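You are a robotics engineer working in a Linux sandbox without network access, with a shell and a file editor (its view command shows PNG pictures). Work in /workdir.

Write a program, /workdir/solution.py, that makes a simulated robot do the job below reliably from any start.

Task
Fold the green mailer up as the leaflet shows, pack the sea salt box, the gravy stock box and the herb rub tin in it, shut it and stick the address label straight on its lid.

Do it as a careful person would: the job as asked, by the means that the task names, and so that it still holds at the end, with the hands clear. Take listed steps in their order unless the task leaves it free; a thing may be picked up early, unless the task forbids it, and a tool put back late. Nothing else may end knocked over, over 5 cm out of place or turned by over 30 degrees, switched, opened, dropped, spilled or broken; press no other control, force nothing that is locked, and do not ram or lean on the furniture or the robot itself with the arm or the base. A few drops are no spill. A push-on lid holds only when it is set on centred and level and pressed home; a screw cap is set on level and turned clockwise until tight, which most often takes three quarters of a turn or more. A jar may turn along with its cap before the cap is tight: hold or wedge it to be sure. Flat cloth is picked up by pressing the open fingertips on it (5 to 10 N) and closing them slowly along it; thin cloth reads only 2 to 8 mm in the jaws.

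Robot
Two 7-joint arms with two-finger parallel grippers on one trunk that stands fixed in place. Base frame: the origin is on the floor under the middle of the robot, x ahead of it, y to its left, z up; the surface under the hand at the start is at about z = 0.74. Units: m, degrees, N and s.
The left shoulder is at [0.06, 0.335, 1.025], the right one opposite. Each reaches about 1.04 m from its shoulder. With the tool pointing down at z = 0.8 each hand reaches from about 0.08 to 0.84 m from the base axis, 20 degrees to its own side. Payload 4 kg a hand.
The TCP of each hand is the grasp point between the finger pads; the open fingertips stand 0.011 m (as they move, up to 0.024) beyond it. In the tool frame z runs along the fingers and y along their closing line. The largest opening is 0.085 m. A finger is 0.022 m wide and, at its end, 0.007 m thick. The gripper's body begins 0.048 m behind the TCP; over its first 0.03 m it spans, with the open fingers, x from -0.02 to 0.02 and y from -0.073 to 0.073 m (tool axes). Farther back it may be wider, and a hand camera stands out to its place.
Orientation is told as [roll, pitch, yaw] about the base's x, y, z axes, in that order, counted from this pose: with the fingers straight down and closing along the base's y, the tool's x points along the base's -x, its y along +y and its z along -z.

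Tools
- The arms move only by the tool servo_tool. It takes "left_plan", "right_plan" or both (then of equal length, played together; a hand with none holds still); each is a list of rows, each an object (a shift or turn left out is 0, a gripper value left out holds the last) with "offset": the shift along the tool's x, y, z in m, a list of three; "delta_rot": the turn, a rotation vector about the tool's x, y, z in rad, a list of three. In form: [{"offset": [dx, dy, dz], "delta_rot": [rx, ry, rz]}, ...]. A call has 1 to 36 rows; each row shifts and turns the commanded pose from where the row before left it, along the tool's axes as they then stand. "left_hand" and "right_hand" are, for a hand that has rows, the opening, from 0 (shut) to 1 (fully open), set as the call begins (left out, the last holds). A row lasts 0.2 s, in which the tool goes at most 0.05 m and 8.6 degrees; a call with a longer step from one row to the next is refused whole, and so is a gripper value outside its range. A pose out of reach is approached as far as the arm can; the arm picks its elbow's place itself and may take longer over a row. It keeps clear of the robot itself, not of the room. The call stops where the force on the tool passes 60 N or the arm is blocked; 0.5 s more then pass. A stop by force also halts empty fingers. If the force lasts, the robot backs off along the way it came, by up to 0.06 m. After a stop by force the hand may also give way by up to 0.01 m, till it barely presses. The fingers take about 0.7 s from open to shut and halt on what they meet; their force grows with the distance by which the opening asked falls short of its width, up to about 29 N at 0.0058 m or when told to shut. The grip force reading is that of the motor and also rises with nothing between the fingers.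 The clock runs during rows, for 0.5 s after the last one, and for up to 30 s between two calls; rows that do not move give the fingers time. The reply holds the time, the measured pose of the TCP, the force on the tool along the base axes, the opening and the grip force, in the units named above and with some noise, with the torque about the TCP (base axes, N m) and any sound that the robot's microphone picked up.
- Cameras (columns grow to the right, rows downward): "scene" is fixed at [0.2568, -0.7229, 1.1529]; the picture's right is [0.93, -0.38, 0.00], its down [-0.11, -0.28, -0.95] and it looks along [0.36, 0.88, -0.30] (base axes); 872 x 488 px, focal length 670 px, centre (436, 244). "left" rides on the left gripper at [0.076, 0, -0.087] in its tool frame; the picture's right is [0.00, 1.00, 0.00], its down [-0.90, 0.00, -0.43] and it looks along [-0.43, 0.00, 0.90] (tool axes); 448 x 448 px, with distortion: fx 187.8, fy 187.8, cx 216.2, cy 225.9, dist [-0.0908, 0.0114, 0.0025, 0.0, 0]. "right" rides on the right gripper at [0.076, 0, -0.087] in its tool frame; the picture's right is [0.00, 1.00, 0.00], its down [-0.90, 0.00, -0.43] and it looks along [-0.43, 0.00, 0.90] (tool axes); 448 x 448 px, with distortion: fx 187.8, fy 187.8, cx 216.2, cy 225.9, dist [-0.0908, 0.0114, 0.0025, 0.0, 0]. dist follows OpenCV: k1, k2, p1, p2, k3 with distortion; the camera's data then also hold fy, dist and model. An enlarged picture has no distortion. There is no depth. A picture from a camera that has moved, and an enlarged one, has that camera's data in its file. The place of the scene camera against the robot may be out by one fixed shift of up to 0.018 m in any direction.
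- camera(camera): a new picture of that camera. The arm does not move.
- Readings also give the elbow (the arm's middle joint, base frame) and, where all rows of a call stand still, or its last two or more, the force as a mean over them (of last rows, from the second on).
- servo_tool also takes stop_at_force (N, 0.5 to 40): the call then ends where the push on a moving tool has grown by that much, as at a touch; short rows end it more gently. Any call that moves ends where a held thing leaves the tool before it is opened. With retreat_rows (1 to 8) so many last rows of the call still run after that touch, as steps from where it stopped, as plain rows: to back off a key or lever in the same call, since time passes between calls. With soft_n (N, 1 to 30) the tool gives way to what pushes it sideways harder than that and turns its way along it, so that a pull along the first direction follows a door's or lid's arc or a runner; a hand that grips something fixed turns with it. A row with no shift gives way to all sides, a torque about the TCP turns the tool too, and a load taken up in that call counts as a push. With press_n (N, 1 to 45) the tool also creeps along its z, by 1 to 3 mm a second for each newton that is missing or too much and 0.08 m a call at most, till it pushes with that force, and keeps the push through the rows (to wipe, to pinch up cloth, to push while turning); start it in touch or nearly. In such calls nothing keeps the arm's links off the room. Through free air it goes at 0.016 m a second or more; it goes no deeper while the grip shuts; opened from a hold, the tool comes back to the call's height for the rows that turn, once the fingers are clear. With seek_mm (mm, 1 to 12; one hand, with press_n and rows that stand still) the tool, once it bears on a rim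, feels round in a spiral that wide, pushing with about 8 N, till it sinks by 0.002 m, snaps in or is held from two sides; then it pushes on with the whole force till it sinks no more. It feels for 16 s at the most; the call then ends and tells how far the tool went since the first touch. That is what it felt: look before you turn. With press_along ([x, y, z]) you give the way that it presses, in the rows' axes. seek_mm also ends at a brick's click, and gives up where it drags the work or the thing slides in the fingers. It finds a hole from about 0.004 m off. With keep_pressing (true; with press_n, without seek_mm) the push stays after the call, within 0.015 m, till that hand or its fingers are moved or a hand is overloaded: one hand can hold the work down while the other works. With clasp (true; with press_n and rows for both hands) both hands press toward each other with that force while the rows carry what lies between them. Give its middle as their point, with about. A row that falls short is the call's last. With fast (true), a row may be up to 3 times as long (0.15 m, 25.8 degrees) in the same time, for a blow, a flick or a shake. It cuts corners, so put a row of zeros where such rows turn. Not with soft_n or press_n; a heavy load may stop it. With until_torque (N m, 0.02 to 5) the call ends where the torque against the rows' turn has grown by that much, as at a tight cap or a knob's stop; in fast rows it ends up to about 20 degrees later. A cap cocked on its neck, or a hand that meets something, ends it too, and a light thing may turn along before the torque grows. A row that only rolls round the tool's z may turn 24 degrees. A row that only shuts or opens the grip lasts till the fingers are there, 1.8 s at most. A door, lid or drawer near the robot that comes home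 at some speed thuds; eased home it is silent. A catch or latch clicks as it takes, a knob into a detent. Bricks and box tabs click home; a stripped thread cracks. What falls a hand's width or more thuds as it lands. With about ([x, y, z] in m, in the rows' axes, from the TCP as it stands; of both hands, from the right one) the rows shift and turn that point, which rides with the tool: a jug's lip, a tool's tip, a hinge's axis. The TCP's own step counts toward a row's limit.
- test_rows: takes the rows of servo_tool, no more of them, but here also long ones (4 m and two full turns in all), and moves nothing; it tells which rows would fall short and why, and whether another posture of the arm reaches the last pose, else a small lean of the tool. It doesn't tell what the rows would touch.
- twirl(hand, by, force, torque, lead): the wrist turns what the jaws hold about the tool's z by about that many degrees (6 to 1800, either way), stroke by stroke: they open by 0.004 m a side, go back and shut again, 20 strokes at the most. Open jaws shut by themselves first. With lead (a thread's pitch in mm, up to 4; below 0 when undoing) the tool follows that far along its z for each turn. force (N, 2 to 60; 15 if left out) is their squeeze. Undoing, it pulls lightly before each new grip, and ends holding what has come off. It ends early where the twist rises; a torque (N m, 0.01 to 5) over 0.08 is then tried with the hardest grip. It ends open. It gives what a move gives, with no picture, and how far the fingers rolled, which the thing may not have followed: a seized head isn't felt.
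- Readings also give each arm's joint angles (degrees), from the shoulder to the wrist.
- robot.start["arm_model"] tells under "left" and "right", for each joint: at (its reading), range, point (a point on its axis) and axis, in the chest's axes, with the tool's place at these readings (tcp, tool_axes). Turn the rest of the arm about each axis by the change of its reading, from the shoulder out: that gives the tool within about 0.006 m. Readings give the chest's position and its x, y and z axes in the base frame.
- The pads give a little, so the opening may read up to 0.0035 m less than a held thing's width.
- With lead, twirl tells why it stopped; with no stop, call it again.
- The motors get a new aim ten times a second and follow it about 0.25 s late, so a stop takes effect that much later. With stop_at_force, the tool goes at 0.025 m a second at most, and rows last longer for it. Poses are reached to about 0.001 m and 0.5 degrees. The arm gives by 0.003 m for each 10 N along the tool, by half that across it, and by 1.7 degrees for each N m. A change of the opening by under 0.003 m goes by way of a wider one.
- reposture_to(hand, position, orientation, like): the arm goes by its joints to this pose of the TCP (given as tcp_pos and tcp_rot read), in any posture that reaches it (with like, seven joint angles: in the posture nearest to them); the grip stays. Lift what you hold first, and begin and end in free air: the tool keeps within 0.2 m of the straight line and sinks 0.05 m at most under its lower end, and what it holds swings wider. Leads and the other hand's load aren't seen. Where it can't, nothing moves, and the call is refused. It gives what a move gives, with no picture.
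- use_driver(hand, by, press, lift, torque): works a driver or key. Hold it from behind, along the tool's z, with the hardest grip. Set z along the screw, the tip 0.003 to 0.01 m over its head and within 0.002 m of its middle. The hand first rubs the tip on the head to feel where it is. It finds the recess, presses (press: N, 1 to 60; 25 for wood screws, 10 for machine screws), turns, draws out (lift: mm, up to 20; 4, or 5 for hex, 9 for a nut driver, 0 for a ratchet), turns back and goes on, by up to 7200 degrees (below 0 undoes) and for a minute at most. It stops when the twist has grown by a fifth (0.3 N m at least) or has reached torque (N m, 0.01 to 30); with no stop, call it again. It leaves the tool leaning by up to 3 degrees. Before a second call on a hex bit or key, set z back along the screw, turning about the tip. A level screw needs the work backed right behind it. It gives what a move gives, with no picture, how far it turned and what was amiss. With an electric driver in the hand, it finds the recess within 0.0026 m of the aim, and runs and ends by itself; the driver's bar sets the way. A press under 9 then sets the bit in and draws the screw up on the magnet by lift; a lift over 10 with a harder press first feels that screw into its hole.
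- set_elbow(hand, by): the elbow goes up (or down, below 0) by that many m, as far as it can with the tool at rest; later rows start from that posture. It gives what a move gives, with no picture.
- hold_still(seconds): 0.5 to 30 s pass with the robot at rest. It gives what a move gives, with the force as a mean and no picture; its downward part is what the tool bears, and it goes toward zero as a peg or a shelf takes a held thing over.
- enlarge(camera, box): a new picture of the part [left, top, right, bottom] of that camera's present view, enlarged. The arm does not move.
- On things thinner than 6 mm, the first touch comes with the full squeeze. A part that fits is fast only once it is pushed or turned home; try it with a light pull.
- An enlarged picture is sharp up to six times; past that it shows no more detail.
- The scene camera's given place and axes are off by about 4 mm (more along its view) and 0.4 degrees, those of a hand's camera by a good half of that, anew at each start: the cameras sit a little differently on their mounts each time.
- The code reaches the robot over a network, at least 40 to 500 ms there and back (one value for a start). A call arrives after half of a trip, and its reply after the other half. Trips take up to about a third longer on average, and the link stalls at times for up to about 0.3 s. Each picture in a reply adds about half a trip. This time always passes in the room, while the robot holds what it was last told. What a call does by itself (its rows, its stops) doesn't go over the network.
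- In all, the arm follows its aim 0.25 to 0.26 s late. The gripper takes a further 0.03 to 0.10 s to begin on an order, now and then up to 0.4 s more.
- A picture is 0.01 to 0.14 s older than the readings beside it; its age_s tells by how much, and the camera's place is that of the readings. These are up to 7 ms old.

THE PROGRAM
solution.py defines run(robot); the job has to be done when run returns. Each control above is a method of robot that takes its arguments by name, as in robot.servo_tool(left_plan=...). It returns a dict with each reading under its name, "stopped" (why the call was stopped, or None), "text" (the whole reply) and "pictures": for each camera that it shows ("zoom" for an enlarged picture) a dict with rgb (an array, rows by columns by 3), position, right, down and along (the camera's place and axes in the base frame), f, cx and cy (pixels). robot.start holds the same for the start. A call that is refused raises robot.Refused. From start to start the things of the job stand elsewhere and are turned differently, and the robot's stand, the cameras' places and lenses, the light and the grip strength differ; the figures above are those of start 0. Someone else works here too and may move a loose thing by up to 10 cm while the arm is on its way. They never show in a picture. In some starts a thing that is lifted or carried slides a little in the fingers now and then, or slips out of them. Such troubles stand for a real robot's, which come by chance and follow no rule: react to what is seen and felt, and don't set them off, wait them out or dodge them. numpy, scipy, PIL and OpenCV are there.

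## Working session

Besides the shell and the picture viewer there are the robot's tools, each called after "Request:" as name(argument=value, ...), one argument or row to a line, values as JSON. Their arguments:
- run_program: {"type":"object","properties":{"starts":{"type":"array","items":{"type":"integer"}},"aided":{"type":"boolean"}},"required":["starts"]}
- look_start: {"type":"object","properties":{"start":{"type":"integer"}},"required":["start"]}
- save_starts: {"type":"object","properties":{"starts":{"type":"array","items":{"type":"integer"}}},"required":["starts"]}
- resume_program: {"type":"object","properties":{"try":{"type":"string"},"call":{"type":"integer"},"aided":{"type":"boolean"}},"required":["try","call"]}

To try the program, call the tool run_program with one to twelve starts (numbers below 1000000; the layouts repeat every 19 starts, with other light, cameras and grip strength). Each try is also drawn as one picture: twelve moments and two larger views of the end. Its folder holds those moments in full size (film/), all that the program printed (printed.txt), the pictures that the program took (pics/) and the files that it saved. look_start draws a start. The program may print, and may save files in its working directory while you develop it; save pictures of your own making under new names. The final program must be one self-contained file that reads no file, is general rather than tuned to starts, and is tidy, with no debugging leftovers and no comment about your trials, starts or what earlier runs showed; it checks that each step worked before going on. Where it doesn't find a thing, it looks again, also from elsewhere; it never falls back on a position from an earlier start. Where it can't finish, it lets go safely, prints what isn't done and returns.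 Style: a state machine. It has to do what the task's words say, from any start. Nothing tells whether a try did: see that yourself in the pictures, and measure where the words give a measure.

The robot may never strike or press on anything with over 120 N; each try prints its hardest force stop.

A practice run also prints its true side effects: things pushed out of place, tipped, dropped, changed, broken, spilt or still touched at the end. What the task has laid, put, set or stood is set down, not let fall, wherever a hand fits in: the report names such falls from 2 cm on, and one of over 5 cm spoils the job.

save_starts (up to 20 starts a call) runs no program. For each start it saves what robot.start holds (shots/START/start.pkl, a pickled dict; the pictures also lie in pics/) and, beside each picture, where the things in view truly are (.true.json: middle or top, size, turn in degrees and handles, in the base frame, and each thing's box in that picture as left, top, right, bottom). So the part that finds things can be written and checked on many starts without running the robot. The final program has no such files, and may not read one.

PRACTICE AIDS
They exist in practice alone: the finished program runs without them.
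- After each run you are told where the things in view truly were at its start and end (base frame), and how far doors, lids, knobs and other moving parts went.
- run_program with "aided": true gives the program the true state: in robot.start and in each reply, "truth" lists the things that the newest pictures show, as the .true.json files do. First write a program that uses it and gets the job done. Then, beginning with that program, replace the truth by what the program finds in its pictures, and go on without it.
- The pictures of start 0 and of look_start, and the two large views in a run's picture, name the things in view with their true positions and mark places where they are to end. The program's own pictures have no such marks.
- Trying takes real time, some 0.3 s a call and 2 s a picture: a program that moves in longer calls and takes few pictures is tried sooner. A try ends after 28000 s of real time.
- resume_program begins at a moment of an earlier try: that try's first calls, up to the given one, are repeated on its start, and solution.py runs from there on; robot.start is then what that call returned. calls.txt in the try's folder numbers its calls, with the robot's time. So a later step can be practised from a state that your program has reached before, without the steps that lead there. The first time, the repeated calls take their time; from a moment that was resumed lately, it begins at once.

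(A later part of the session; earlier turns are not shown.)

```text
truly, at the end (base frame, m): green mailer middle [0.38, 0.045, 0.741], turned -76.0 degrees; herb rub tin middle [0.41, 0.001, 0.752], turned 79.0 degrees; address label middle [0.389, 0.019, 0.814], turned -75.0 degrees; green mailer right wall top middle [0.404, -0.047, 0.815], turned to 87.9 degrees (shut 90.0, open 0.0); green mailer right back ear middle [0.435, -0.039, 0.776], turned to 89.5 degrees (shut 90.0, open 0.0); green mailer right lid wing middle [0.403, -0.039, 0.785], turned to 89.2 degrees (shut 90.0, open 0.0); green mailer right outer wall middle [0.405, -0.05, 0.778], turned to 89.6 degrees (shut 90.0, open 0.0); green mailer left wall top middle [0.357, 0.138, 0.815], turned to 80.5 degrees (shut 90.0, open 0.0); green mailer right inner wall middle [0.403, -0.043, 0.779], turned to 91.5 degrees (shut 90.0, open 0.0); green mailer lid middle [0.381, 0.045, 0.812], turned to 91.3 degrees (shut 90.0, open 0.0); green mailer left lid wing middle [0.36, 0.13, 0.785], turned to 89.2 degrees (shut 90.0, open 0.0); green mailer left outer wall middle [0.356, 0.141, 0.778], turned to 89.7 degrees (shut 90.0, open 0.0); green mailer left inner wall middle [0.358, 0.134, 0.78], turned to 98.9 degrees (shut 90.0, open 0.0); label feeder middle [0.674, -0.26, 0.777], turned -84.0 degrees; green mailer back wall middle [0.437, 0.06, 0.778], turned to 91.0 degrees (shut 90.0, open 0.0); green mailer front wall middle [0.323, 0.031, 0.778], turned to 89.2 degrees (shut 90.0, open 0.0)
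truly, parts that move: green mailer right front ear turns from 90 (shut) to 0 (open) degrees: -0 at the start, -46.8 to 168.4 on the way, 89.5 at the end; green mailer right outer wall turns from 90 (shut) to 0 (open) degrees: -0 at the start, -0 to 90.4 on the way, 89.6 at the end; green mailer front wall turns from 90 (shut) to 0 (open) degrees: -0 at the start, -0 to 154.6 on the way, 89.2 at the end; green mailer right wall top turns from 90 (shut) to 0 (open) degrees: 0 at the start, 0 to 99.5 on the way, 87.9 at the end; green mailer right inner wall turns from 90 (shut) to 0 (open) degrees: 0 at the start, 0 to 105.9 on the way, 91.5 at the end; green mailer right back ear turns from 90 (shut) to 0 (open) degrees: 0 at the start, -76.3 to 165 on the way, 89.5 at the end; green mailer back wall turns from 90 (shut) to 0 (open) degrees: -0 at the start, -0 to 162.2 on the way, 91 at the end; green mailer left front ear turns from 90 (shut) to 0 (open) degrees: -0 at the start, -46.8 to 172 on the way, 89.5 at the end
Could not pack the gravy stock box: the gravy stock box slipped out of the hand.
The mailer is folded, packed, shut and labelled.

start 23: the program ran to its end; ended at 758 s after 447 calls; force stops 0; side effects: none; picture: runs/068_start23/film.png
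truly, at the start (base frame, m): green mailer middle [0.52, 0.013, 0.741], turned -88.0 degrees; sea salt box middle [0.458, 0.334, 0.749], turned -66.0 degrees; green mailer inside top [0.524, 0.013, 0.743], turned -88.0 degrees; gravy stock box middle [0.584, 0.317, 0.748], turned -162.0 degrees; herb rub tin middle [0.677, 0.42, 0.749], turned -176.0 degrees; address label middle [0.627, -0.317, 0.815], turned -104.0 degrees; green mailer right outer wall middle [0.526, -0.122, 0.741], turned to -0.0 degrees (shut 90.0, open 0.0); green mailer right wall top middle [0.527, -0.162, 0.741], turned to 0.0 degrees (shut 90.0, open 0.0); green mailer right back ear middle [0.619, -0.104, 0.741], turned to 0.0 degrees (shut 90.0, open 0.0); green mailer right inner wall middle [0.529, -0.201, 0.741], turned to 0.0 degrees (shut 90.0, open 0.0); green mailer right front ear middle [0.431, -0.112, 0.741], turned to -0.0 degrees (shut 90.0, open 0.0); green mailer back wall middle [0.616, 0.017, 0.741], turned to -0.0 degrees (shut 90.0, open 0.0); green mailer front wall middle [0.425, 0.009, 0.741], turned to -0.0 degrees (shut 90.0, open 0.0); green mailer left inner wall middle [0.511, 0.227, 0.741], turned to 0.0 degrees (shut 90.0, open 0.0); green mailer left wall top middle [0.513, 0.188, 0.741], turned to 0.0 degrees (shut 90.0, open 0.0); green mailer right lid wing middle [0.714, -0.093, 0.741], turned to 0.0 degrees (shut 90.0, open 0.0)
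truly, at the end (base frame, m): green mailer middle [0.448, 0.055, 0.741], turned -88.0 degrees; address label middle [0.45, 0.025, 0.814], turned -88.0 degrees; green mailer right wall top middle [0.45, -0.04, 0.815], turned to 85.6 degrees (shut 90.0, open 0.0); green mailer left wall top middle [0.445, 0.15, 0.815], turned to 80.9 degrees (shut 90.0, open 0.0); green mailer right lid wing middle [0.452, -0.032, 0.785], turned to 89.2 degrees (shut 90.0, open 0.0); green mailer right outer wall middle [0.45, -0.044, 0.778], turned to 89.6 degrees (shut 90.0, open 0.0); green mailer right inner wall middle [0.45, -0.036, 0.779], turned to 93.8 degrees (shut 90.0, open 0.0); green mailer left lid wing middle [0.447, 0.142, 0.785], turned to 89.2 degrees (shut 90.0, open 0.0); green mailer left outer wall middle [0.445, 0.153, 0.778], turned to 89.7 degrees (shut 90.0, open 0.0); green mailer left inner wall middle [0.445, 0.146, 0.78], turned to 98.4 degrees (shut 90.0, open 0.0); green mailer lid middle [0.449, 0.055, 0.812], turned to 91.7 degrees (shut 90.0, open 0.0); green mailer back wall middle [0.506, 0.056, 0.778], turned to 90.6 degrees (shut 90.0, open 0.0); green mailer front wall middle [0.388, 0.053, 0.778], turned to 89.2 degrees (shut 90.0, open 0.0); label feeder middle [0.663, -0.326, 0.777], turned -104.0 degrees
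truly, parts that move: green mailer right outer wall turns from 90 (shut) to 0 (open) degrees: -0 at the start, -0 to 90.4 on the way, 89.6 at the end; green mailer right wall top turns from 90 (shut) to 0 (open) degrees: 0 at the start, 0 to 99.6 on the way, 85.6 at the end; green mailer right back ear turns from 90 (shut) to 0 (open) degrees: 0 at the start, -75.5 to 167.6 on the way, 89.5 at the end; green mailer right inner wall turns from 90 (shut) to 0 (open) degrees: 0 at the start, 0 to 119.9 on the way, 93.8 at the end; green mailer right front ear turns from 90 (shut) to 0 (open) degrees: -0 at the start, -44.9 to 165.6 on the way, 89.5 at the end; green mailer back wall turns from 90 (shut) to 0 (open) degrees: -0 at the start, -0 to 162.2 on the way, 90.6 at the end; green mailer front wall turns from 90 (shut) to 0 (open) degrees: -0 at the start, -0 to 154.1 on the way, 89.2 at the end; green mailer left inner wall turns from 90 (shut) to 0 (open) degrees: 0 at the start, 0 to 116.9 on the way, 98.4 at the end
The mailer is folded, packed, shut and labelled.

start 24: the program crashed; ended at 77 s after 55 calls; force stops 0; side effects: kit box right back ear is still touched; kit box left back ear is still touched; picture: runs/068_start24/film.png
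truly, at the start (base frame, m): green mailer middle [0.585, 0.111, 0.741], turned 117.0 degrees; sea salt box middle [0.405, 0.52, 0.749], turned 82.0 degrees; green mailer inside top [0.581, 0.11, 0.743], turned 117.0 degrees; gravy stock box middle [0.425, 0.409, 0.748], turned 94.0 degrees; herb rub tin middle [0.538, 0.444, 0.749], turned 37.0 degrees; address label middle [0.494, -0.283, 0.815], turned -63.0 degrees; green mailer tuck flap middle [0.336, -0.016, 0.741], turned to -0.0 degrees (shut 90.0, open 0.0); green mailer lid middle [0.416, 0.025, 0.741], turned to -0.0 degrees (shut 90.0, open 0.0); green mailer left lid wing middle [0.468, -0.077, 0.741], turned to 0.0 degrees (shut 90.0, open 0.0); green mailer right lid wing middle [0.364, 0.127, 0.741], turned to 0.0 degrees (shut 90.0, open 0.0); green mailer back wall middle [0.5, 0.068, 0.741], turned to -0.0 degrees (shut 90.0, open 0.0); green mailer left back ear middle [0.556, -0.04, 0.741], turned to 0.0 degrees (shut 90.0, open 0.0); green mailer right back ear middle [0.446, 0.177, 0.741], turned to 0.0 degrees (shut 90.0, open 0.0); label feeder middle [0.527, -0.266, 0.777], turned -63.0 degrees; green mailer left outer wall middle [0.646, -0.009, 0.741], turned to -0.0 degrees (shut 90.0, open 0.0); green mailer left wall top middle [0.665, -0.044, 0.741], turned to 0.0 degrees (shut 90.0, open 0.0)
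truly, at the end (base frame, m): green mailer middle [0.525, 0.154, 0.742], turned 176.0 degrees; sea salt box middle [0.405, 0.52, 0.749], turned 82.0 degrees; green mailer inside top [0.525, 0.15, 0.743], turned 176.0 degrees; gravy stock box middle [0.642, 0.411, 0.748], turned 120.0 degrees; herb rub tin middle [0.538, 0.444, 0.749], turned 37.0 degrees; address label middle [0.494, -0.283, 0.815], turned -63.0 degrees; green mailer right back ear middle [0.398, 0.068, 0.742], turned to 0.4 degrees (shut 90.0, open 0.0); green mailer left back ear middle [0.64, 0.052, 0.743], turned to 2.2 degrees (shut 90.0, open 0.0); green mailer left wall top middle [0.7, 0.142, 0.742], turned to 0.0 degrees (shut 90.0, open 0.0); green mailer left outer wall middle [0.66, 0.145, 0.742], turned to 0.0 degrees (shut 90.0, open 0.0); green mailer right wall top middle [0.351, 0.166, 0.742], turned to 0.0 degrees (shut 90.0, open 0.0); green mailer left inner wall middle [0.739, 0.14, 0.742], turned to 0.0 degrees (shut 90.0, open 0.0); green mailer right outer wall middle [0.391, 0.163, 0.742], turned to 0.0 degrees (shut 90.0, open 0.0); green mailer right lid wing middle [0.399, -0.027, 0.742], turned to 0.0 degrees (shut 90.0, open 0.0); green mailer right inner wall middle [0.312, 0.168, 0.742], turned to 0.0 degrees (shut 90.0, open 0.0); green mailer left lid wing middle [0.627, -0.043, 0.742], turned to 0.0 degrees (shut 90.0, open 0.0)
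truly, parts that move: green mailer tuck flap turns from 90 (shut) to 0 (open) degrees: -0 at the start, -0 to -0 on the way, 0 at the end; green mailer lid turns from 90 (shut) to 0 (open) degrees: -0 at the start, -0 to -0 on the way, 0 at the end; green mailer left lid wing turns from 90 (shut) to 0 (open) degrees: 0 at the start, 0 to 0 on the way, 0 at the end; green mailer right lid wing turns from 90 (shut) to 0 (open) degrees: 0 at the start, 0 to 0 on the way, 0 at the end; green mailer back wall turns from 90 (shut) to 0 (open) degrees: -0 at the start, -0 to -0 on the way, 0 at the end; green mailer left back ear turns from 90 (shut) to 0 (open) degrees: 0 at the start, 0 to 2.2 on the way, 2.2 at the end; green mailer right back ear turns from 90 (shut) to 0 (open) degrees: 0 at the start, 0 to 2 on the way, 0.4 at the end; green mailer left outer wall turns from 90 (shut) to 0 (open) degrees: -0 at the start, -0 to -0 on the way, 0 at the end
Traceback (most recent call last):
  File "solution.py", line 2206, in run
    try: j.run()
         ~~~~~^^
  File "solution.py", line 2098, in run
    self.states[state]()
    ~~~~~~~~~~~~~~~~~~^^
  File "solution.py", line 2044, in place_blank
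    self.slide(route, EAR_END, CLASP_V, 0.0003)
    ~~~~~~~~~~^^^^^^^^^^^^^^^^^^^^^^^^^^^^^^^^^
  File "solution.py", line 1157, in slide
    move(*[at(frame, -0.0025) for frame in frames[1:]], step=0.016)
    ~~~~^^^^^^^^^^^^^^^^^^^^^^^^^^^^^^^^^^^^^^^^^^^^^^^^^^^^^^^^^^^
  File "solution.py", line 1147, in move
    arms.move({hand: [aims[hand] for aims in stations] for hand in HANDS}, step=step)
    ~~~~~~~~~^^^^^^^^^^^^^^^^^^^^^^^^^^^^^^^^^^^^^^^^^^^^^^^^^^^^^^^^^^^^^^^^^^^^^^^^
  File "solution.py", line 186, in move
    rows = self._rows(paths, step)
  File "solution.py", line 243, in _rows
    last = self.aim(hand, aims[0].tip)
                          ~~~~^^^
IndexError: list index out of range

start 28: the program ran to its end; ended at 920 s after 472 calls; force stops 0; side effects: none; picture: runs/068_start28/film.png
truly, at the start (base frame, m): green mailer middle [0.529, 0.019, 0.741], turned -128.0 degrees; sea salt box middle [0.426, 0.298, 0.749], turned 66.0 degrees; green mailer inside top [0.532, 0.016, 0.743], turned -128.0 degrees; gravy stock box middle [0.422, 0.401, 0.748], turned -75.0 degrees; herb rub tin middle [0.574, 0.435, 0.749], turned -144.0 degrees; address label middle [0.471, -0.339, 0.815], turned -102.0 degrees; green mailer left front ear middle [0.53, 0.173, 0.741], turned to -0.0 degrees (shut 90.0, open 0.0); green mailer right outer wall middle [0.445, -0.087, 0.741], turned to -0.0 degrees (shut 90.0, open 0.0); green mailer right wall top middle [0.42, -0.118, 0.741], turned to 0.0 degrees (shut 90.0, open 0.0); green mailer right inner wall middle [0.396, -0.149, 0.741], turned to 0.0 degrees (shut 90.0, open 0.0); green mailer right back ear middle [0.527, -0.135, 0.741], turned to 0.0 degrees (shut 90.0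, open 0.0); green mailer right front ear middle [0.379, -0.018, 0.741], turned to -0.0 degrees (shut 90.0, open 0.0); green mailer back wall middle [0.604, -0.04, 0.741], turned to -0.0 degrees (shut 90.0, open 0.0); green mailer front wall middle [0.454, 0.078, 0.741], turned to 0.0 degrees (shut 90.0, open 0.0); green mailer left wall top middle [0.637, 0.156, 0.741], turned to 0.0 degrees (shut 90.0, open 0.0); green mailer left outer wall middle [0.612, 0.125, 0.741], turned to -0.0 degrees (shut 90.0, open 0.0)
truly, at the end (base frame, m): green mailer middle [0.437, 0.026, 0.741], turned -88.0 degrees; address label middle [0.44, -0.003, 0.814], turned -89.0 degrees; green mailer right wall top middle [0.44, -0.069, 0.815], turned to 87.0 degrees (shut 90.0, open 0.0); green mailer left wall top middle [0.433, 0.121, 0.815], turned to 81.3 degrees (shut 90.0, open 0.0); green mailer right lid wing middle [0.441, -0.061, 0.785], turned to 90.0 degrees (shut 90.0, open 0.0); green mailer right outer wall middle [0.44, -0.073, 0.778], turned to 89.6 degrees (shut 90.0, open 0.0); green mailer right inner wall middle [0.44, -0.065, 0.779], turned to 92.4 degrees (shut 90.0, open 0.0); green mailer lid middle [0.437, 0.026, 0.812], turned to 91.4 degrees (shut 90.0, open 0.0); green mailer left lid wing middle [0.435, 0.113, 0.785], turned to 89.2 degrees (shut 90.0, open 0.0); green mailer left outer wall middle [0.433, 0.124, 0.778], turned to 89.7 degrees (shut 90.0, open 0.0); green mailer left inner wall middle [0.433, 0.117, 0.78], turned to 98.1 degrees (shut 90.0, open 0.0); green mailer back wall middle [0.495, 0.028, 0.778], turned to 90.9 degrees (shut 90.0, open 0.0); label feeder middle [0.508, -0.346, 0.777], turned -101.0 degrees; green mailer tuck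 flap middle [0.38, 0.024, 0.777], turned to 88.3 degrees (shut 90.0, open 0.0); green mailer front wall middle [0.377, 0.024, 0.778], turned to 89.2 degrees (shut 90.0, open 0.0)
truly, parts that move: green mailer left front ear turns from 90 (shut) to 0 (open) degrees: -0 at the start, -48.6 to 171.2 on the way, 89.5 at the end; green mailer right outer wall turns from 90 (shut) to 0 (open) degrees: -0 at the start, -0 to 90.4 on the way, 89.6 at the end; green mailer right wall top turns from 90 (shut) to 0 (open) degrees: 0 at the start, 0 to 99.7 on the way, 87 at the end; green mailer right inner wall turns from 90 (shut) to 0 (open) degrees: 0 at the start, 0 to 113 on the way, 92.4 at the end; green mailer right back ear turns from 90 (shut) to 0 (open) degrees: 0 at the start, -68 to 163.3 on the way, 89.5 at the end; green mailer right front ear turns from 90 (shut) to 0 (open) degrees: -0 at the start, -48.6 to 169.3 on the way, 89.5 at the end; green mailer back wall turns from 90 (shut) to 0 (open) degrees: -0 at the start, -0 to 160.7 on the way, 90.9 at the end; green mailer front wall turns from 90 (shut) to 0 (open) degrees: 0 at the start, 0 to 154.9 on the way, 89.2 at the end
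Could not peel the label: the label does not peel off.
The mailer is folded, packed, shut and labelled.

start 30: the program ran to its end; ended at 835 s after 458 calls; force stops 0; side effects: none; picture: runs/068_start30/film.png
truly, at the start (base frame, m): green mailer middle [0.465, -0.044, 0.741], turned -71.0 degrees; sea salt box middle [0.469, 0.341, 0.749], turned 151.0 degrees; green mailer inside top [0.469, -0.043, 0.743], turned -71.0 degrees; gravy stock box middle [0.677, 0.326, 0.748], turned 53.0 degrees; herb rub tin middle [0.627, 0.22, 0.749], turned -37.0 degrees; address label middle [0.649, -0.319, 0.815], turned -121.0 degrees; green mailer right front ear middle [0.415, -0.189, 0.741], turned to -0.0 degrees (shut 90.0, open 0.0); green mailer right outer wall middle [0.509, -0.172, 0.741], turned to -0.0 degrees (shut 90.0, open 0.0); green mailer front wall middle [0.375, -0.075, 0.741], turned to -0.0 degrees (shut 90.0, open 0.0); green mailer right wall top middle [0.521, -0.21, 0.741], turned to 0.0 degrees (shut 90.0, open 0.0); green mailer left inner wall middle [0.396, 0.159, 0.741], turned to 0.0 degrees (shut 90.0, open 0.0); green mailer right inner wall middle [0.534, -0.247, 0.741], turned to 0.0 degrees (shut 90.0, open 0.0); green mailer right back ear middle [0.593, -0.129, 0.741], turned to 0.0 degrees (shut 90.0, open 0.0); green mailer left back ear middle [0.515, 0.101, 0.741], turned to 0.0 degrees (shut 90.0, open 0.0); green mailer back wall middle [0.556, -0.013, 0.741], turned to -0.0 degrees (shut 90.0, open 0.0); green mailer left lid wing middle [0.608, 0.125, 0.741], turned to 0.0 degrees (shut 90.0, open 0.0)
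truly, at the end (base frame, m): address label middle [0.443, 0.017, 0.814], turned -87.0 degrees; green mailer right wall top middle [0.444, -0.047, 0.815], turned to 88.4 degrees (shut 90.0, open 0.0); green mailer left wall top middle [0.434, 0.143, 0.815], turned to 82.1 degrees (shut 90.0, open 0.0); green mailer right lid wing middle [0.445, -0.039, 0.785], turned to 89.2 degrees (shut 90.0, open 0.0); green mailer right outer wall middle [0.444, -0.05, 0.778], turned to 89.6 degrees (shut 90.0, open 0.0); green mailer right inner wall middle [0.444, -0.043, 0.779], turned to 91.1 degrees (shut 90.0, open 0.0); green mailer left lid wing middle [0.436, 0.135, 0.785], turned to 89.9 degrees (shut 90.0, open 0.0); green mailer left outer wall middle [0.434, 0.146, 0.778], turned to 89.7 degrees (shut 90.0, open 0.0); green mailer left inner wall middle [0.434, 0.139, 0.779], turned to 97.2 degrees (shut 90.0, open 0.0); green mailer lid middle [0.439, 0.048, 0.812], turned to 91.5 degrees (shut 90.0, open 0.0); green mailer back wall middle [0.497, 0.051, 0.778], turned to 90.8 degrees (shut 90.0, open 0.0); green mailer front wall middle [0.379, 0.045, 0.778], turned to 89.2 degrees (shut 90.0, open 0.0); label feeder middle [0.681, -0.338, 0.777], turned -121.0 degrees
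truly, parts that move: green mailer right front ear turns from 90 (shut) to 0 (open) degrees: -0 at the start, -42.5 to 168.5 on the way, 89.5 at the end; green mailer right outer wall turns from 90 (shut) to 0 (open) degrees: -0 at the start, -0 to 90.3 on the way, 89.6 at the end; green mailer front wall turns from 90 (shut) to 0 (open) degrees: -0 at the start, -0 to 153.2 on the way, 89.2 at the end; green mailer right wall top turns from 90 (shut) to 0 (open) degrees: 0 at the start, 0 to 99.3 on the way, 88.4 at the end; green mailer left inner wall turns from 90 (shut) to 0 (open) degrees: 0 at the start, 0 to 99.3 on the way, 97.2 at the end; green mailer right inner wall turns from 90 (shut) to 0 (open) degrees: 0 at the start, 0 to 110.1 on the way, 91.1 at the end; green mailer right back ear turns from 90 (shut) to 0 (open) degrees: 0 at the start, -75.8 to 166 on the way, 90 at the end; green mailer left back ear turns from 90 (shut) to 0 (open) degrees: 0 at the start, -75.8 to 166.2 on the way, 89.5 at the end
The mailer is folded, packed, shut and labelled.

start 32: the program ran to its end; ended at 775 s after 463 calls; force stops 0; side effects: none; picture: runs/068_start32/film.png
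truly, at the start (base frame, m): green mailer middle [0.424, 0.156, 0.741], turned -104.0 degrees; sea salt box middle [0.6, 0.41, 0.749], turned -17.0 degrees; green mailer inside top [0.428, 0.155, 0.743], turned -104.0 degrees; gravy stock box middle [0.607, 0.312, 0.748], turned 93.0 degrees; herb rub tin middle [0.51, 0.481, 0.749], turned -93.0 degrees; address label middle [0.596, -0.207, 0.815], turned -67.0 degrees; green mailer right back ear middle [0.487, 0.016, 0.741], turned to 0.0 degrees (shut 90.0, open 0.0); green mailer right wall top middle [0.383, -0.014, 0.741], turned to 0.0 degrees (shut 90.0, open 0.0); green mailer right inner wall middle [0.374, -0.052, 0.741], turned to 0.0 degrees (shut 90.0, open 0.0); green mailer right outer wall middle [0.392, 0.025, 0.741], turned to -0.0 degrees (shut 90.0, open 0.0); green mailer right lid wing middle [0.581, 0.001, 0.741], turned to 0.0 degrees (shut 90.0, open 0.0); green mailer right front ear middle [0.304, 0.06, 0.741], turned to -0.0 degrees (shut 90.0, open 0.0); green mailer back wall middle [0.517, 0.134, 0.741], turned to -0.0 degrees (shut 90.0, open 0.0); label feeder middle [0.63, -0.193, 0.777], turned -67.0 degrees; green mailer lid middle [0.608, 0.112, 0.741], turned to -0.0 degrees (shut 90.0, open 0.0); green mailer left inner wall middle [0.474, 0.364, 0.741], turned to 0.0 degrees (shut 90.0, open 0.0)
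truly, at the end (base frame, m): green mailer middle [0.386, 0.154, 0.741], turned -75.0 degrees; address label middle [0.396, 0.126, 0.814], turned -75.0 degrees; green mailer left wall top middle [0.361, 0.246, 0.815], turned to 83.1 degrees (shut 90.0, open 0.0); green mailer lid middle [0.386, 0.154, 0.812], turned to 91.3 degrees (shut 90.0, open 0.0); green mailer back wall middle [0.442, 0.169, 0.778], turned to 91.0 degrees (shut 90.0, open 0.0); label feeder middle [0.63, -0.193, 0.777], turned -67.0 degrees; green mailer left inner wall middle [0.362, 0.243, 0.779], turned to 96.3 degrees (shut 90.0, open 0.0); green mailer left outer wall middle [0.36, 0.249, 0.778], turned to 89.7 degrees (shut 90.0, open 0.0); green mailer right wall top middle [0.41, 0.062, 0.815], turned to 88.0 degrees (shut 90.0, open 0.0); green mailer right lid wing middle [0.41, 0.07, 0.785], turned to 89.2 degrees (shut 90.0, open 0.0); green mailer front wall middle [0.328, 0.139, 0.778], turned to 89.2 degrees (shut 90.0, open 0.0); green mailer right inner wall middle [0.409, 0.066, 0.779], turned to 91.4 degrees (shut 90.0, open 0.0); green mailer right outer wall middle [0.411, 0.059, 0.778], turned to 89.6 degrees (shut 90.0, open 0.0)
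truly, parts that move: green mailer right back ear turns from 90 (shut) to 0 (open) degrees: 0 at the start, -75.4 to 166.2 on the way, 89.5 at the end; green mailer right wall top turns from 90 (shut) to 0 (open) degrees: 0 at the start, 0 to 99.4 on the way, 88 at the end; green mailer right inner wall turns from 90 (shut) to 0 (open) degrees: 0 at the start, 0 to 99.7 on the way, 91.4 at the end; green mailer right outer wall turns from 90 (shut) to 0 (open) degrees: -0 at the start, -0 to 90.3 on the way, 89.6 at the end; green mailer right lid wing turns from 90 (shut) to 0 (open) degrees: 0 at the start, 0 to 172 on the way, 89.2 at the end; green mailer right front ear turns from 90 (shut) to 0 (open) degrees: -0 at the start, -41.6 to 167.5 on the way, 89.5 at the end; green mailer back wall turns from 90 (shut) to 0 (open) degrees: -0 at the start, -0 to 162.2 on the way, 91 at the end; green mailer lid turns from 90 (shut) to 0 (open) degrees: -0 at the start, -19.3 to 91.3 on the way, 91.3 at the end
The mailer is folded, packed, shut and labelled.

start 37: the program ran to its end; ended at 773 s after 431 calls; force stops 0; side effects: none; picture: runs/068_start37/film.png
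truly, at the start (base frame, m): green mailer middle [0.43, 0.027, 0.741], turned -79.0 degrees; sea salt box middle [0.586, 0.306, 0.749], turned 106.0 degrees; green mailer inside top [0.434, 0.028, 0.743], turned -79.0 degrees; gravy stock box middle [0.355, 0.345, 0.748], turned -8.0 degrees; herb rub tin middle [0.443, 0.452, 0.749], turned 105.0 degrees; address label middle [0.554, -0.369, 0.815], turned -98.0 degrees; green mailer front wall middle [0.336, 0.01, 0.741], turned to -0.0 degrees (shut 90.0, open 0.0); green mailer right front ear middle [0.36, -0.11, 0.741], turned to -0.0 degrees (shut 90.0, open 0.0); green mailer right outer wall middle [0.455, -0.106, 0.741], turned to -0.0 degrees (shut 90.0, open 0.0); green mailer right wall top middle [0.462, -0.145, 0.741], turned to 0.0 degrees (shut 90.0, open 0.0); green mailer back wall middle [0.524, 0.045, 0.741], turned to -0.0 degrees (shut 90.0, open 0.0); green mailer left front ear middle [0.315, 0.129, 0.741], turned to -0.0 degrees (shut 90.0, open 0.0); green mailer right back ear middle [0.545, -0.075, 0.741], turned to 0.0 degrees (shut 90.0, open 0.0); green mailer right inner wall middle [0.469, -0.183, 0.741], turned to 0.0 degrees (shut 90.0, open 0.0); green mailer left outer wall middle [0.405, 0.16, 0.741], turned to -0.0 degrees (shut 90.0, open 0.0); green mailer left wall top middle [0.398, 0.199, 0.741], turned to 0.0 degrees (shut 90.0, open 0.0)
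truly, at the end (base frame, m): green mailer middle [0.39, 0.048, 0.741], turned -88.0 degrees; address label middle [0.393, 0.019, 0.814], turned -88.0 degrees; green mailer right wall top middle [0.394, -0.047, 0.815], turned to 83.7 degrees (shut 90.0, open 0.0); green mailer left wall top middle [0.387, 0.143, 0.815], turned to 82.5 degrees (shut 90.0, open 0.0); green mailer right lid wing middle [0.395, -0.038, 0.785], turned to 91.4 degrees (shut 90.0, open 0.0); green mailer right outer wall middle [0.394, -0.05, 0.778], turned to 89.7 degrees (shut 90.0, open 0.0); green mailer right inner wall middle [0.394, -0.043, 0.779], turned to 95.7 degrees (shut 90.0, open 0.0); green mailer left lid wing middle [0.389, 0.135, 0.785], turned to 89.2 degrees (shut 90.0, open 0.0); green mailer left outer wall middle [0.387, 0.147, 0.778], turned to 89.7 degrees (shut 90.0, open 0.0); green mailer left inner wall middle [0.387, 0.139, 0.779], turned to 96.9 degrees (shut 90.0, open 0.0); green mailer lid middle [0.391, 0.048, 0.812], turned to 91.3 degrees (shut 90.0, open 0.0); green mailer back wall middle [0.449, 0.05, 0.778], turned to 91.0 degrees (shut 90.0, open 0.0); label feeder middle [0.591, -0.375, 0.777], turned -98.0 degrees; green mailer front wall middle [0.331, 0.046, 0.778], turned to 89.2 degrees (shut 90.0, open 0.0)
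truly, parts that move: green mailer front wall turns from 90 (shut) to 0 (open) degrees: -0 at the start, -0 to 152 on the way, 89.2 at the end; green mailer right front ear turns from 90 (shut) to 0 (open) degrees: -0 at the start, -38.2 to 163.8 on the way, 89.5 at the end; green mailer right outer wall turns from 90 (shut) to 0 (open) degrees: -0 at the start, -0 to 90.4 on the way, 89.7 at the end; green mailer right wall top turns from 90 (shut) to 0 (open) degrees: 0 at the start, 0 to 99.7 on the way, 83.7 at the end; green mailer back wall turns from 90 (shut) to 0 (open) degrees: -0 at the start, -0 to 162.1 on the way, 91 at the end; green mailer left front ear turns from 90 (shut) to 0 (open) degrees: -0 at the start, -38.2 to 170.2 on the way, 89.5 at the end; green mailer right back ear turns from 90 (shut) to 0 (open) degrees: 0 at the start, -76 to 167 on the way, 89.5 at the end; green mailer right inner wall turns from 90 (shut) to 0 (open) degrees: 0 at the start, 0 to 110.9 on the way, 95.7 at the end
The mailer is folded, packed, shut and labelled.

start 46: the program ran to its end; ended at 839 s after 469 calls; force stops 0; side effects: none; picture: runs/068_start46/film.png
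truly, at the start (base frame, m): green mailer middle [0.543, 0.122, 0.741], turned -84.0 degrees; sea salt box middle [0.47, 0.452, 0.749], turned -162.0 degrees; green mailer inside top [0.547, 0.122, 0.743], turned -84.0 degrees; gravy stock box middle [0.641, 0.392, 0.748], turned 119.0 degrees; herb rub tin middle [0.748, 0.399, 0.749], turned 120.0 degrees; address label middle [0.745, -0.177, 0.815], turned -54.0 degrees; green mailer left inner wall middle [0.522, 0.335, 0.741], turned to 0.0 degrees (shut 90.0, open 0.0); green mailer left wall top middle [0.526, 0.296, 0.741], turned to 0.0 degrees (shut 90.0, open 0.0); green mailer left outer wall middle [0.53, 0.256, 0.741], turned to -0.0 degrees (shut 90.0, open 0.0); green mailer right front ear middle [0.461, -0.008, 0.741], turned to -0.0 degrees (shut 90.0, open 0.0); green mailer left back ear middle [0.625, 0.252, 0.741], turned to 0.0 degrees (shut 90.0, open 0.0); green mailer front wall middle [0.448, 0.113, 0.741], turned to 0.0 degrees (shut 90.0, open 0.0); green mailer left front ear middle [0.437, 0.234, 0.741], turned to -0.0 degrees (shut 90.0, open 0.0); green mailer right outer wall middle [0.556, -0.013, 0.741], turned to -0.0 degrees (shut 90.0, open 0.0); green mailer right wall top middle [0.56, -0.052, 0.741], turned to 0.0 degrees (shut 90.0, open 0.0); green mailer left lid wing middle [0.72, 0.254, 0.741], turned to 0.0 degrees (shut 90.0, open 0.0)
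truly, at the end (base frame, m): address label middle [0.502, 0.11, 0.814], turned -62.0 degrees; green mailer left wall top middle [0.438, 0.218, 0.815], turned to 80.7 degrees (shut 90.0, open 0.0); green mailer lid middle [0.485, 0.136, 0.812], turned to 91.3 degrees (shut 90.0, open 0.0); green mailer left inner wall middle [0.44, 0.215, 0.78], turned to 98.7 degrees (shut 90.0, open 0.0); green mailer left outer wall middle [0.437, 0.221, 0.778], turned to 89.7 degrees (shut 90.0, open 0.0); green mailer back wall middle [0.536, 0.164, 0.778], turned to 91.0 degrees (shut 90.0, open 0.0); green mailer right wall top middle [0.532, 0.052, 0.815], turned to 84.2 degrees (shut 90.0, open 0.0); green mailer tuck flap middle [0.436, 0.108, 0.777], turned to 88.3 degrees (shut 90.0, open 0.0); green mailer front wall middle [0.433, 0.106, 0.778], turned to 88.9 degrees (shut 90.0, open 0.0); green mailer right outer wall middle [0.533, 0.05, 0.778], turned to 89.7 degrees (shut 90.0, open 0.0); green mailer right lid wing middle [0.529, 0.06, 0.785], turned to 89.4 degrees (shut 90.0, open 0.0); green mailer right inner wall middle [0.53, 0.056, 0.779], turned to 95.2 degrees (shut 90.0, open 0.0); label feeder middle [0.775, -0.155, 0.777], turned -54.0 degrees
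truly, parts that move: green mailer left inner wall turns from 90 (shut) to 0 (open) degrees: 0 at the start, 0 to 100.4 on the way, 98.7 at the end; green mailer left wall top turns from 90 (shut) to 0 (open) degrees: 0 at the start, -0.5 to 98.9 on the way, 80.7 at the end; green mailer left outer wall turns from 90 (shut) to 0 (open) degrees: -0 at the start, -0.1 to 90.3 on the way, 89.7 at the end; green mailer right front ear turns from 90 (shut) to 0 (open) degrees: -0 at the start, -40.7 to 166.2 on the way, 89.5 at the end; green mailer left back ear turns from 90 (shut) to 0 (open) degrees: 0 at the start, -75.5 to 155.3 on the way, 89.5 at the end; green mailer front wall turns from 90 (shut) to 0 (open) degrees: 0 at the start, 0 to 152.7 on the way, 88.9 at the end; green mailer left front ear turns from 90 (shut) to 0 (open) degrees: -0 at the start, -40.7 to 172 on the way, 89.5 at the end; green mailer right outer wall turns from 90 (shut) to 0 (open) degrees: -0 at the start, -0 to 90.5 on the way, 89.7 at the end
The mailer is folded, packed, shut and labelled.

start 64: the program ran to its end; ended at 1063 s after 601 calls; force stops 0; side effects: none; picture: runs/068_start64/film.png
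truly, at the start (base frame, m): green mailer middle [0.537, 0.071, 0.741], turned 154.0 degrees; sea salt box middle [0.46, 0.409, 0.749], turned 14.0 degrees; green mailer inside top [0.536, 0.067, 0.743], turned 154.0 degrees; gravy stock box middle [0.752, 0.368, 0.748], turned 18.0 degrees; herb rub tin middle [0.597, 0.28, 0.749], turned -122.0 degrees; address label middle [0.526, -0.335, 0.815], turned -71.0 degrees; green mailer left lid wing middle [0.557, -0.149, 0.741], turned to 0.0 degrees (shut 90.0, open 0.0); green mailer left back ear middle [0.605, -0.067, 0.741], turned to 0.0 degrees (shut 90.0, open 0.0); green mailer lid middle [0.454, -0.099, 0.741], turned to -0.0 degrees (shut 90.0, open 0.0); green mailer back wall middle [0.495, -0.015, 0.741], turned to -0.0 degrees (shut 90.0, open 0.0); green mailer tuck flap middle [0.415, -0.181, 0.741], turned to -0.0 degrees (shut 90.0, open 0.0); green mailer left outer wall middle [0.659, 0.012, 0.741], turned to -0.0 degrees (shut 90.0, open 0.0); label feeder middle [0.561, -0.323, 0.777], turned -71.0 degrees; green mailer left wall top middle [0.695, -0.006, 0.741], turned to 0.0 degrees (shut 90.0, open 0.0); green mailer right lid wing middle [0.352, -0.049, 0.741], turned to 0.0 degrees (shut 90.0, open 0.0); green mailer right back ear middle [0.387, 0.039, 0.741], turned to 0.0 degrees (shut 90.0, open 0.0)
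truly, at the end (base frame, m): green mailer middle [0.435, 0.059, 0.741], turned -76.0 degrees; herb rub tin middle [0.469, 0.018, 0.752], turned 15.0 degrees; address label middle [0.444, 0.03, 0.814], turned -76.0 degrees; green mailer right wall top middle [0.458, -0.034, 0.815], turned to 86.2 degrees (shut 90.0, open 0.0); green mailer left wall top middle [0.411, 0.151, 0.815], turned to 83.0 degrees (shut 90.0, open 0.0); green mailer right lid wing middle [0.458, -0.026, 0.785], turned to 89.2 degrees (shut 90.0, open 0.0); green mailer right outer wall middle [0.459, -0.037, 0.778], turned to 89.6 degrees (shut 90.0, open 0.0); green mailer left back ear middle [0.442, 0.159, 0.776], turned to 89.5 degrees (shut 90.0, open 0.0); green mailer right inner wall middle [0.457, -0.03, 0.779], turned to 93.2 degrees (shut 90.0, open 0.0); green mailer right back ear middle [0.489, -0.026, 0.776], turned to 89.5 degrees (shut 90.0, open 0.0); green mailer left lid wing middle [0.414, 0.144, 0.785], turned to 89.2 degrees (shut 90.0, open 0.0); green mailer left outer wall middle [0.41, 0.154, 0.778], turned to 89.7 degrees (shut 90.0, open 0.0); green mailer left inner wall middle [0.412, 0.147, 0.779], turned to 96.4 degrees (shut 90.0, open 0.0); green mailer lid middle [0.435, 0.059, 0.812], turned to 91.4 degrees (shut 90.0, open 0.0); label feeder middle [0.561, -0.323, 0.777], turned -71.0 degrees; green mailer back wall middle [0.491, 0.073, 0.778], turned to 90.9 degrees (shut 90.0, open 0.0)
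truly, parts that move: green mailer left lid wing turns from 90 (shut) to 0 (open) degrees: 0 at the start, -7.9 to 172 on the way, 89.2 at the end; green mailer left back ear turns from 90 (shut) to 0 (open) degrees: 0 at the start, -76.4 to 160.2 on the way, 89.5 at the end; green mailer lid turns from 90 (shut) to 0 (open) degrees: -0 at the start, -20 to 91.4 on the way, 91.4 at the end; green mailer back wall turns from 90 (shut) to 0 (open) degrees: -0 at the start, -0 to 162.3 on the way, 90.9 at the end; green mailer tuck flap turns from 90 (shut) to 0 (open) degrees: -0 at the start, -1.7 to 115.9 on the way, 88.3 at the end; green mailer left outer wall turns from 90 (shut) to 0 (open) degrees: -0 at the start, -0.1 to 90.4 on the way, 89.7 at the end; green mailer left wall top turns from 90 (shut) to 0 (open) degrees: 0 at the start, -0.5 to 99.9 on the way, 83 at the end; green mailer right lid wing turns from 90 (shut) to 0 (open) degrees: 0 at the start, 0 to 171.7 on the way, 89.2 at the end
Could not pack the sea salt box: the sea salt box slipped out of the hand.
Could not pack the sea salt box: the sea salt box slipped out of the hand.
Could not pack the gravy stock box: the gravy stock box slipped out of the hand.
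Could not pack the gravy stock box: the gravy stock box slipped out of the hand.
The mailer is folded, packed, shut and labelled.

start 58: the program ran to its end; ended at 1185 s after 564 calls; force stops 0; side effects: none; picture: runs/068_start58/film.png
truly, at the start (base frame, m): green mailer middle [0.569, 0.026, 0.741], turned -122.0 degrees; sea salt box middle [0.58, 0.273, 0.749], turned 98.0 degrees; green mailer inside top [0.573, 0.024, 0.743], turned -122.0 degrees; gravy stock box middle [0.56, 0.386, 0.748], turned 72.0 degrees; herb rub tin middle [0.879, 0.314, 0.749], turned 19.0 degrees; address label middle [0.599, -0.37, 0.815], turned -56.0 degrees; green mailer right wall top middle [0.477, -0.123, 0.741], turned to 0.0 degrees (shut 90.0, open 0.0); green mailer right inner wall middle [0.456, -0.156, 0.741], turned to 0.0 degrees (shut 90.0, open 0.0); green mailer right back ear middle [0.585, -0.127, 0.741], turned to 0.0 degrees (shut 90.0, open 0.0); green mailer right outer wall middle [0.498, -0.089, 0.741], turned to -0.0 degrees (shut 90.0, open 0.0); green mailer right lid wing middle [0.67, -0.171, 0.741], turned to 0.0 degrees (shut 90.0, open 0.0); green mailer right front ear middle [0.425, -0.028, 0.741], turned to -0.0 degrees (shut 90.0, open 0.0); label feeder middle [0.629, -0.349, 0.777], turned -56.0 degrees; green mailer back wall middle [0.65, -0.025, 0.741], turned to -0.0 degrees (shut 90.0, open 0.0); green mailer left front ear middle [0.553, 0.178, 0.741], turned to -0.0 degrees (shut 90.0, open 0.0); green mailer lid middle [0.73, -0.074, 0.741], turned to -0.0 degrees (shut 90.0, open 0.0)
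truly, at the end (base frame, m): green mailer middle [0.557, 0.044, 0.741], turned -75.0 degrees; address label middle [0.567, 0.015, 0.814], turned -77.0 degrees; green mailer right wall top middle [0.581, -0.048, 0.815], turned to 83.5 degrees (shut 90.0, open 0.0); green mailer left wall top middle [0.533, 0.136, 0.815], turned to 80.8 degrees (shut 90.0, open 0.0); green mailer right lid wing middle [0.58, -0.04, 0.785], turned to 90.4 degrees (shut 90.0, open 0.0); green mailer right outer wall middle [0.582, -0.051, 0.778], turned to 89.7 degrees (shut 90.0, open 0.0); green mailer right inner wall middle [0.58, -0.044, 0.779], turned to 95.9 degrees (shut 90.0, open 0.0); green mailer left lid wing middle [0.537, 0.128, 0.785], turned to 91.2 degrees (shut 90.0, open 0.0); green mailer left outer wall middle [0.532, 0.139, 0.778], turned to 89.7 degrees (shut 90.0, open 0.0); green mailer left inner wall middle [0.534, 0.133, 0.78], turned to 98.6 degrees (shut 90.0, open 0.0); green mailer lid middle [0.557, 0.044, 0.812], turned to 91.3 degrees (shut 90.0, open 0.0); green mailer front wall middle [0.499, 0.029, 0.778], turned to 89.2 degrees (shut 90.0, open 0.0); green mailer tuck flap middle [0.502, 0.03, 0.777], turned to 88.4 degrees (shut 90.0, open 0.0); green mailer back wall middle [0.614, 0.059, 0.778], turned to 91.0 degrees (shut 90.0, open 0.0); label feeder middle [0.629, -0.349, 0.777], turned -55.0 degrees
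truly, parts that move: green mailer right wall top turns from 90 (shut) to 0 (open) degrees: 0 at the start, 0 to 99.5 on the way, 83.5 at the end; green mailer right inner wall turns from 90 (shut) to 0 (open) degrees: 0 at the start, 0 to 112.3 on the way, 95.9 at the end; green mailer right back ear turns from 90 (shut) to 0 (open) degrees: 0 at the start, -75.4 to 166.8 on the way, 89.5 at the end; green mailer right outer wall turns from 90 (shut) to 0 (open) degrees: -0 at the start, -0 to 90.4 on the way, 89.7 at the end; green mailer right lid wing turns from 90 (shut) to 0 (open) degrees: 0 at the start, 0 to 172 on the way, 90.4 at the end; green mailer right front ear turns from 90 (shut) to 0 (open) degrees: -0 at the start, -49.2 to 166.3 on the way, 89.5 at the end; green mailer back wall turns from 90 (shut) to 0 (open) degrees: -0 at the start, -0 to 162 on the way, 91 at the end; green mailer left front ear turns from 90 (shut) to 0 (open) degrees: -0 at the start, -49.2 to 172 on the way, 89.5 at the end
Could not crease the back wall: the card's edge could not be caught.
Could not peel the label: the label does not peel off.
Could not peel the label: the label does not peel off.
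The mailer is folded, packed, shut and labelled.
```

```bash
cd /workdir; cat runs/068_start24/log.txt | cut -c1-200; echo; cat runs/068_start39/log.txt | cut -c1-220
```

```text
== find the things #0 t0 real0
  loc #18 s0.87 n1 e[0,1],0.0 moved[-1,0]
== slide the blank to the table's edge #18 t26 real45
  plan z0.7397 at [585,112] 117.0 goal [432,125] 36
  saw gravy #22 ('[426,408,740]', 94, 'box', '[337,7]') ('e', '[1,-1]', np.float64(-0.1)) False
  saw gravy #26 ('[426,408,740]', 94, 'box', '[336,7]') ('e', '[1,-1]', np.float64(-0.1)) False
   gripped #29 l[348,1,7] F[0,0,0] o40
   down #32 l[253,-186,8] F[0,0,0] o40
  loc #39 s0.85 n1 e[0,1],0.0 moved[-1,0]
   clasped #41 l[161,89,2] F[4,-1,0] o0 r[-161,89,2] F[-3,0,0] o0
   slid #42 l[160,90,2] F[3,0,0] o0 r[-162,91,4] F[-3,1,0] o0
  plan z0.7397 at [526,154] 175.9 goal [432,125] 22
  loc #53 s0.82 n1 e[-1,0],0.0 moved[0,0]
   clasped #55 l[-161,89,3] F[-4,0,1] o0 r[160,90,2] F[4,0,0] o0

== find the things #0 t0 real0
  loc #18 s0.92 n1 e[0,1],0.1 moved[0,0]
== slide the blank to the table's edge #18 t35 real52
  plan z0.7399 at [569,27] -121.8 goal [497,50] 19
  saw sea s #22 ('[580,273,740]', 98, 'box', '[-215,-120]') ('e', '[0,0]', np.float64(-0.0)) False
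  saw sea s #26 ('[580,273,740]', 98, 'box', '[-215,-120]') ('e', '[0,0]', np.float64(0.1)) False
   gripped #29 l[-214,-120,8] F[0,0,0] o46
   down #32 l[-296,-85,8] F[0,-1,1] o46
  loc #39 s0.90 n1 e[-1,0],0.3 moved[0,0]
   clasped #41 l[-161,90,1] F[-2,0,0] o0 r[160,91,0] F[3,0,1] o0
   slid #42 l[-161,90,1] F[-4,0,0] o0 r[160,91,2] F[4,-1,1] o0
  plan z0.7399 at [498,52] -90.6 goal [497,50] 1
== crease the back wall #51 t82 real131
  loc #60 s0.87 n1 e[0,1],0.3 moved[1,1]
TROUBLE the card is not held down where it should be
   at #61 l[-41,-27,6] F[-3,-3,28] o42 [28,44,18,110,-59,38,-54] r[401,127,304] F[0,1,1] o85 [9,37,25,55,-15,91,11] box[1,0,1] y-0 t0 
  loc #74 s0.93 n1 e[-1,1],0.4 moved[1,0]
== slide the blank to the table's edge #74 t116 real185
  plan z0.7399 at [498,52] -90.6 goal [497,50] 1
== crease the back wall #74 t116 real185
  loc #82 s0.88 n1 e[0,1],0.4 moved[1,1]
   pushed 0.0040 #85 l[-42,-28,7] F[-2,-4,22] o41 r[115,245,2] F[1,5,3] o25
   handed #86 l[-42,-28,6] F[-2,-5,23] o41 r[115,237,12] F[0,0,1] o25
   pushed 0.0040 #88 l[-42,-28,7] F[-1,-4,22] o41 r[116,244,2] F[1,8,2] o25
   handed #89 l[-42,-28,6] F[-1,-4,23] o41 r[115,237,12] F[0,0,-1] o25
   pushed 0.0040 #91 l[-42,-28,6] F[-1,-4,23] o41 r[116,244,1] F[1,5,2] o25
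   pushed 0.0058 #92 l[-42,-28,6] F[-1,-4,23] o41 r[116,244,1] F[2,8,1] o24
   handed #93 l[-42,-28,6] F[-1,-4,22] o41 r[114,235,12] F[1,-1,0] o24
TROUBLE the card's edge could not be caught
   at #95 l[-42,-28,6] F[-2,-4,22] o41 [26,43,15,110,-56,36,-57] r[119,254,4] F[1,1,0] o24 [26,73,23,31,-22,73,-26] box[1,-1,1] y-0 t0 
  loc #111 s0.94 n1 e[-1,1],-0.2 moved[1,0] B1/? L-1/? T1/? rw0/?
== slide the blank to the table's edge #111 t184 real285
  plan z0.7399 at [498,52] -91.2 goal [497,50] 1
== crease the back wall #111 t184 real285
  loc #119 s0.88 n1 e[-1,1],-0.2 moved[0,1]
   pushed 0.0040 #122 l[-42,-28,6] F[-2,-2,21] o42 r[115,245,1] F[1,4,2] o24
   pushed 0.0048 #123 l[-42,-28,6] F[-2,-3,20] o41 r[116,245,1] F[2,7,3] o24
   handed #124 l[-42,-28,6] F[-2,-4,21] o41 r[114,237,13] F[0,-1,1] o24
   pushed 0.0040 #126 l[-42,-28,6] F[-2,-3,21] o41 r[116,245,1] F[2,8,2] o24
   handed #127 l[-42,-28,6] F[-3,-3,23] o41 r[113,237,13] F[-1,1,0] o24
   pushed 0.0040 #129 l[-42,-28,6] F[-2,-4,23] o41 r[115,244,2] F[2,5,2] o24
   pushed 0.0059 #130 l[-42,-28,6] F[-3,-4,23] o41 r[113,241,3] F[0,2,4] o24
   pushed 0.0099 #131 l[-42,-28,6] F[-2,-4,24] o41 r[112,237,3] F[2,3,5] o24
   pushed 0.0131 #132 l[-42,-28,6] F[-2,-5,24] o41 r[111,233,3] F[2,3,4] o24
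   handed #133 l[-42,-28,6] F[-2,-4,23] o41 r[112,228,12] F[0,0,0] o24
TROUBLE the card's edge could not be caught
   at #135 l[-42,-28,6] F[-2,-4,24] o41 [27,43,15,110,-55,36,-57] r[118,253,5] F[0,-1,0] o24 [26,73,24,32,-23,73,-25] box[2,0,1] y-1 t0 
  loc #151 s0.93 n1 e[-1,1],0.3 moved[2,0] B0/? L-1/? T1/? rw-0/?
```

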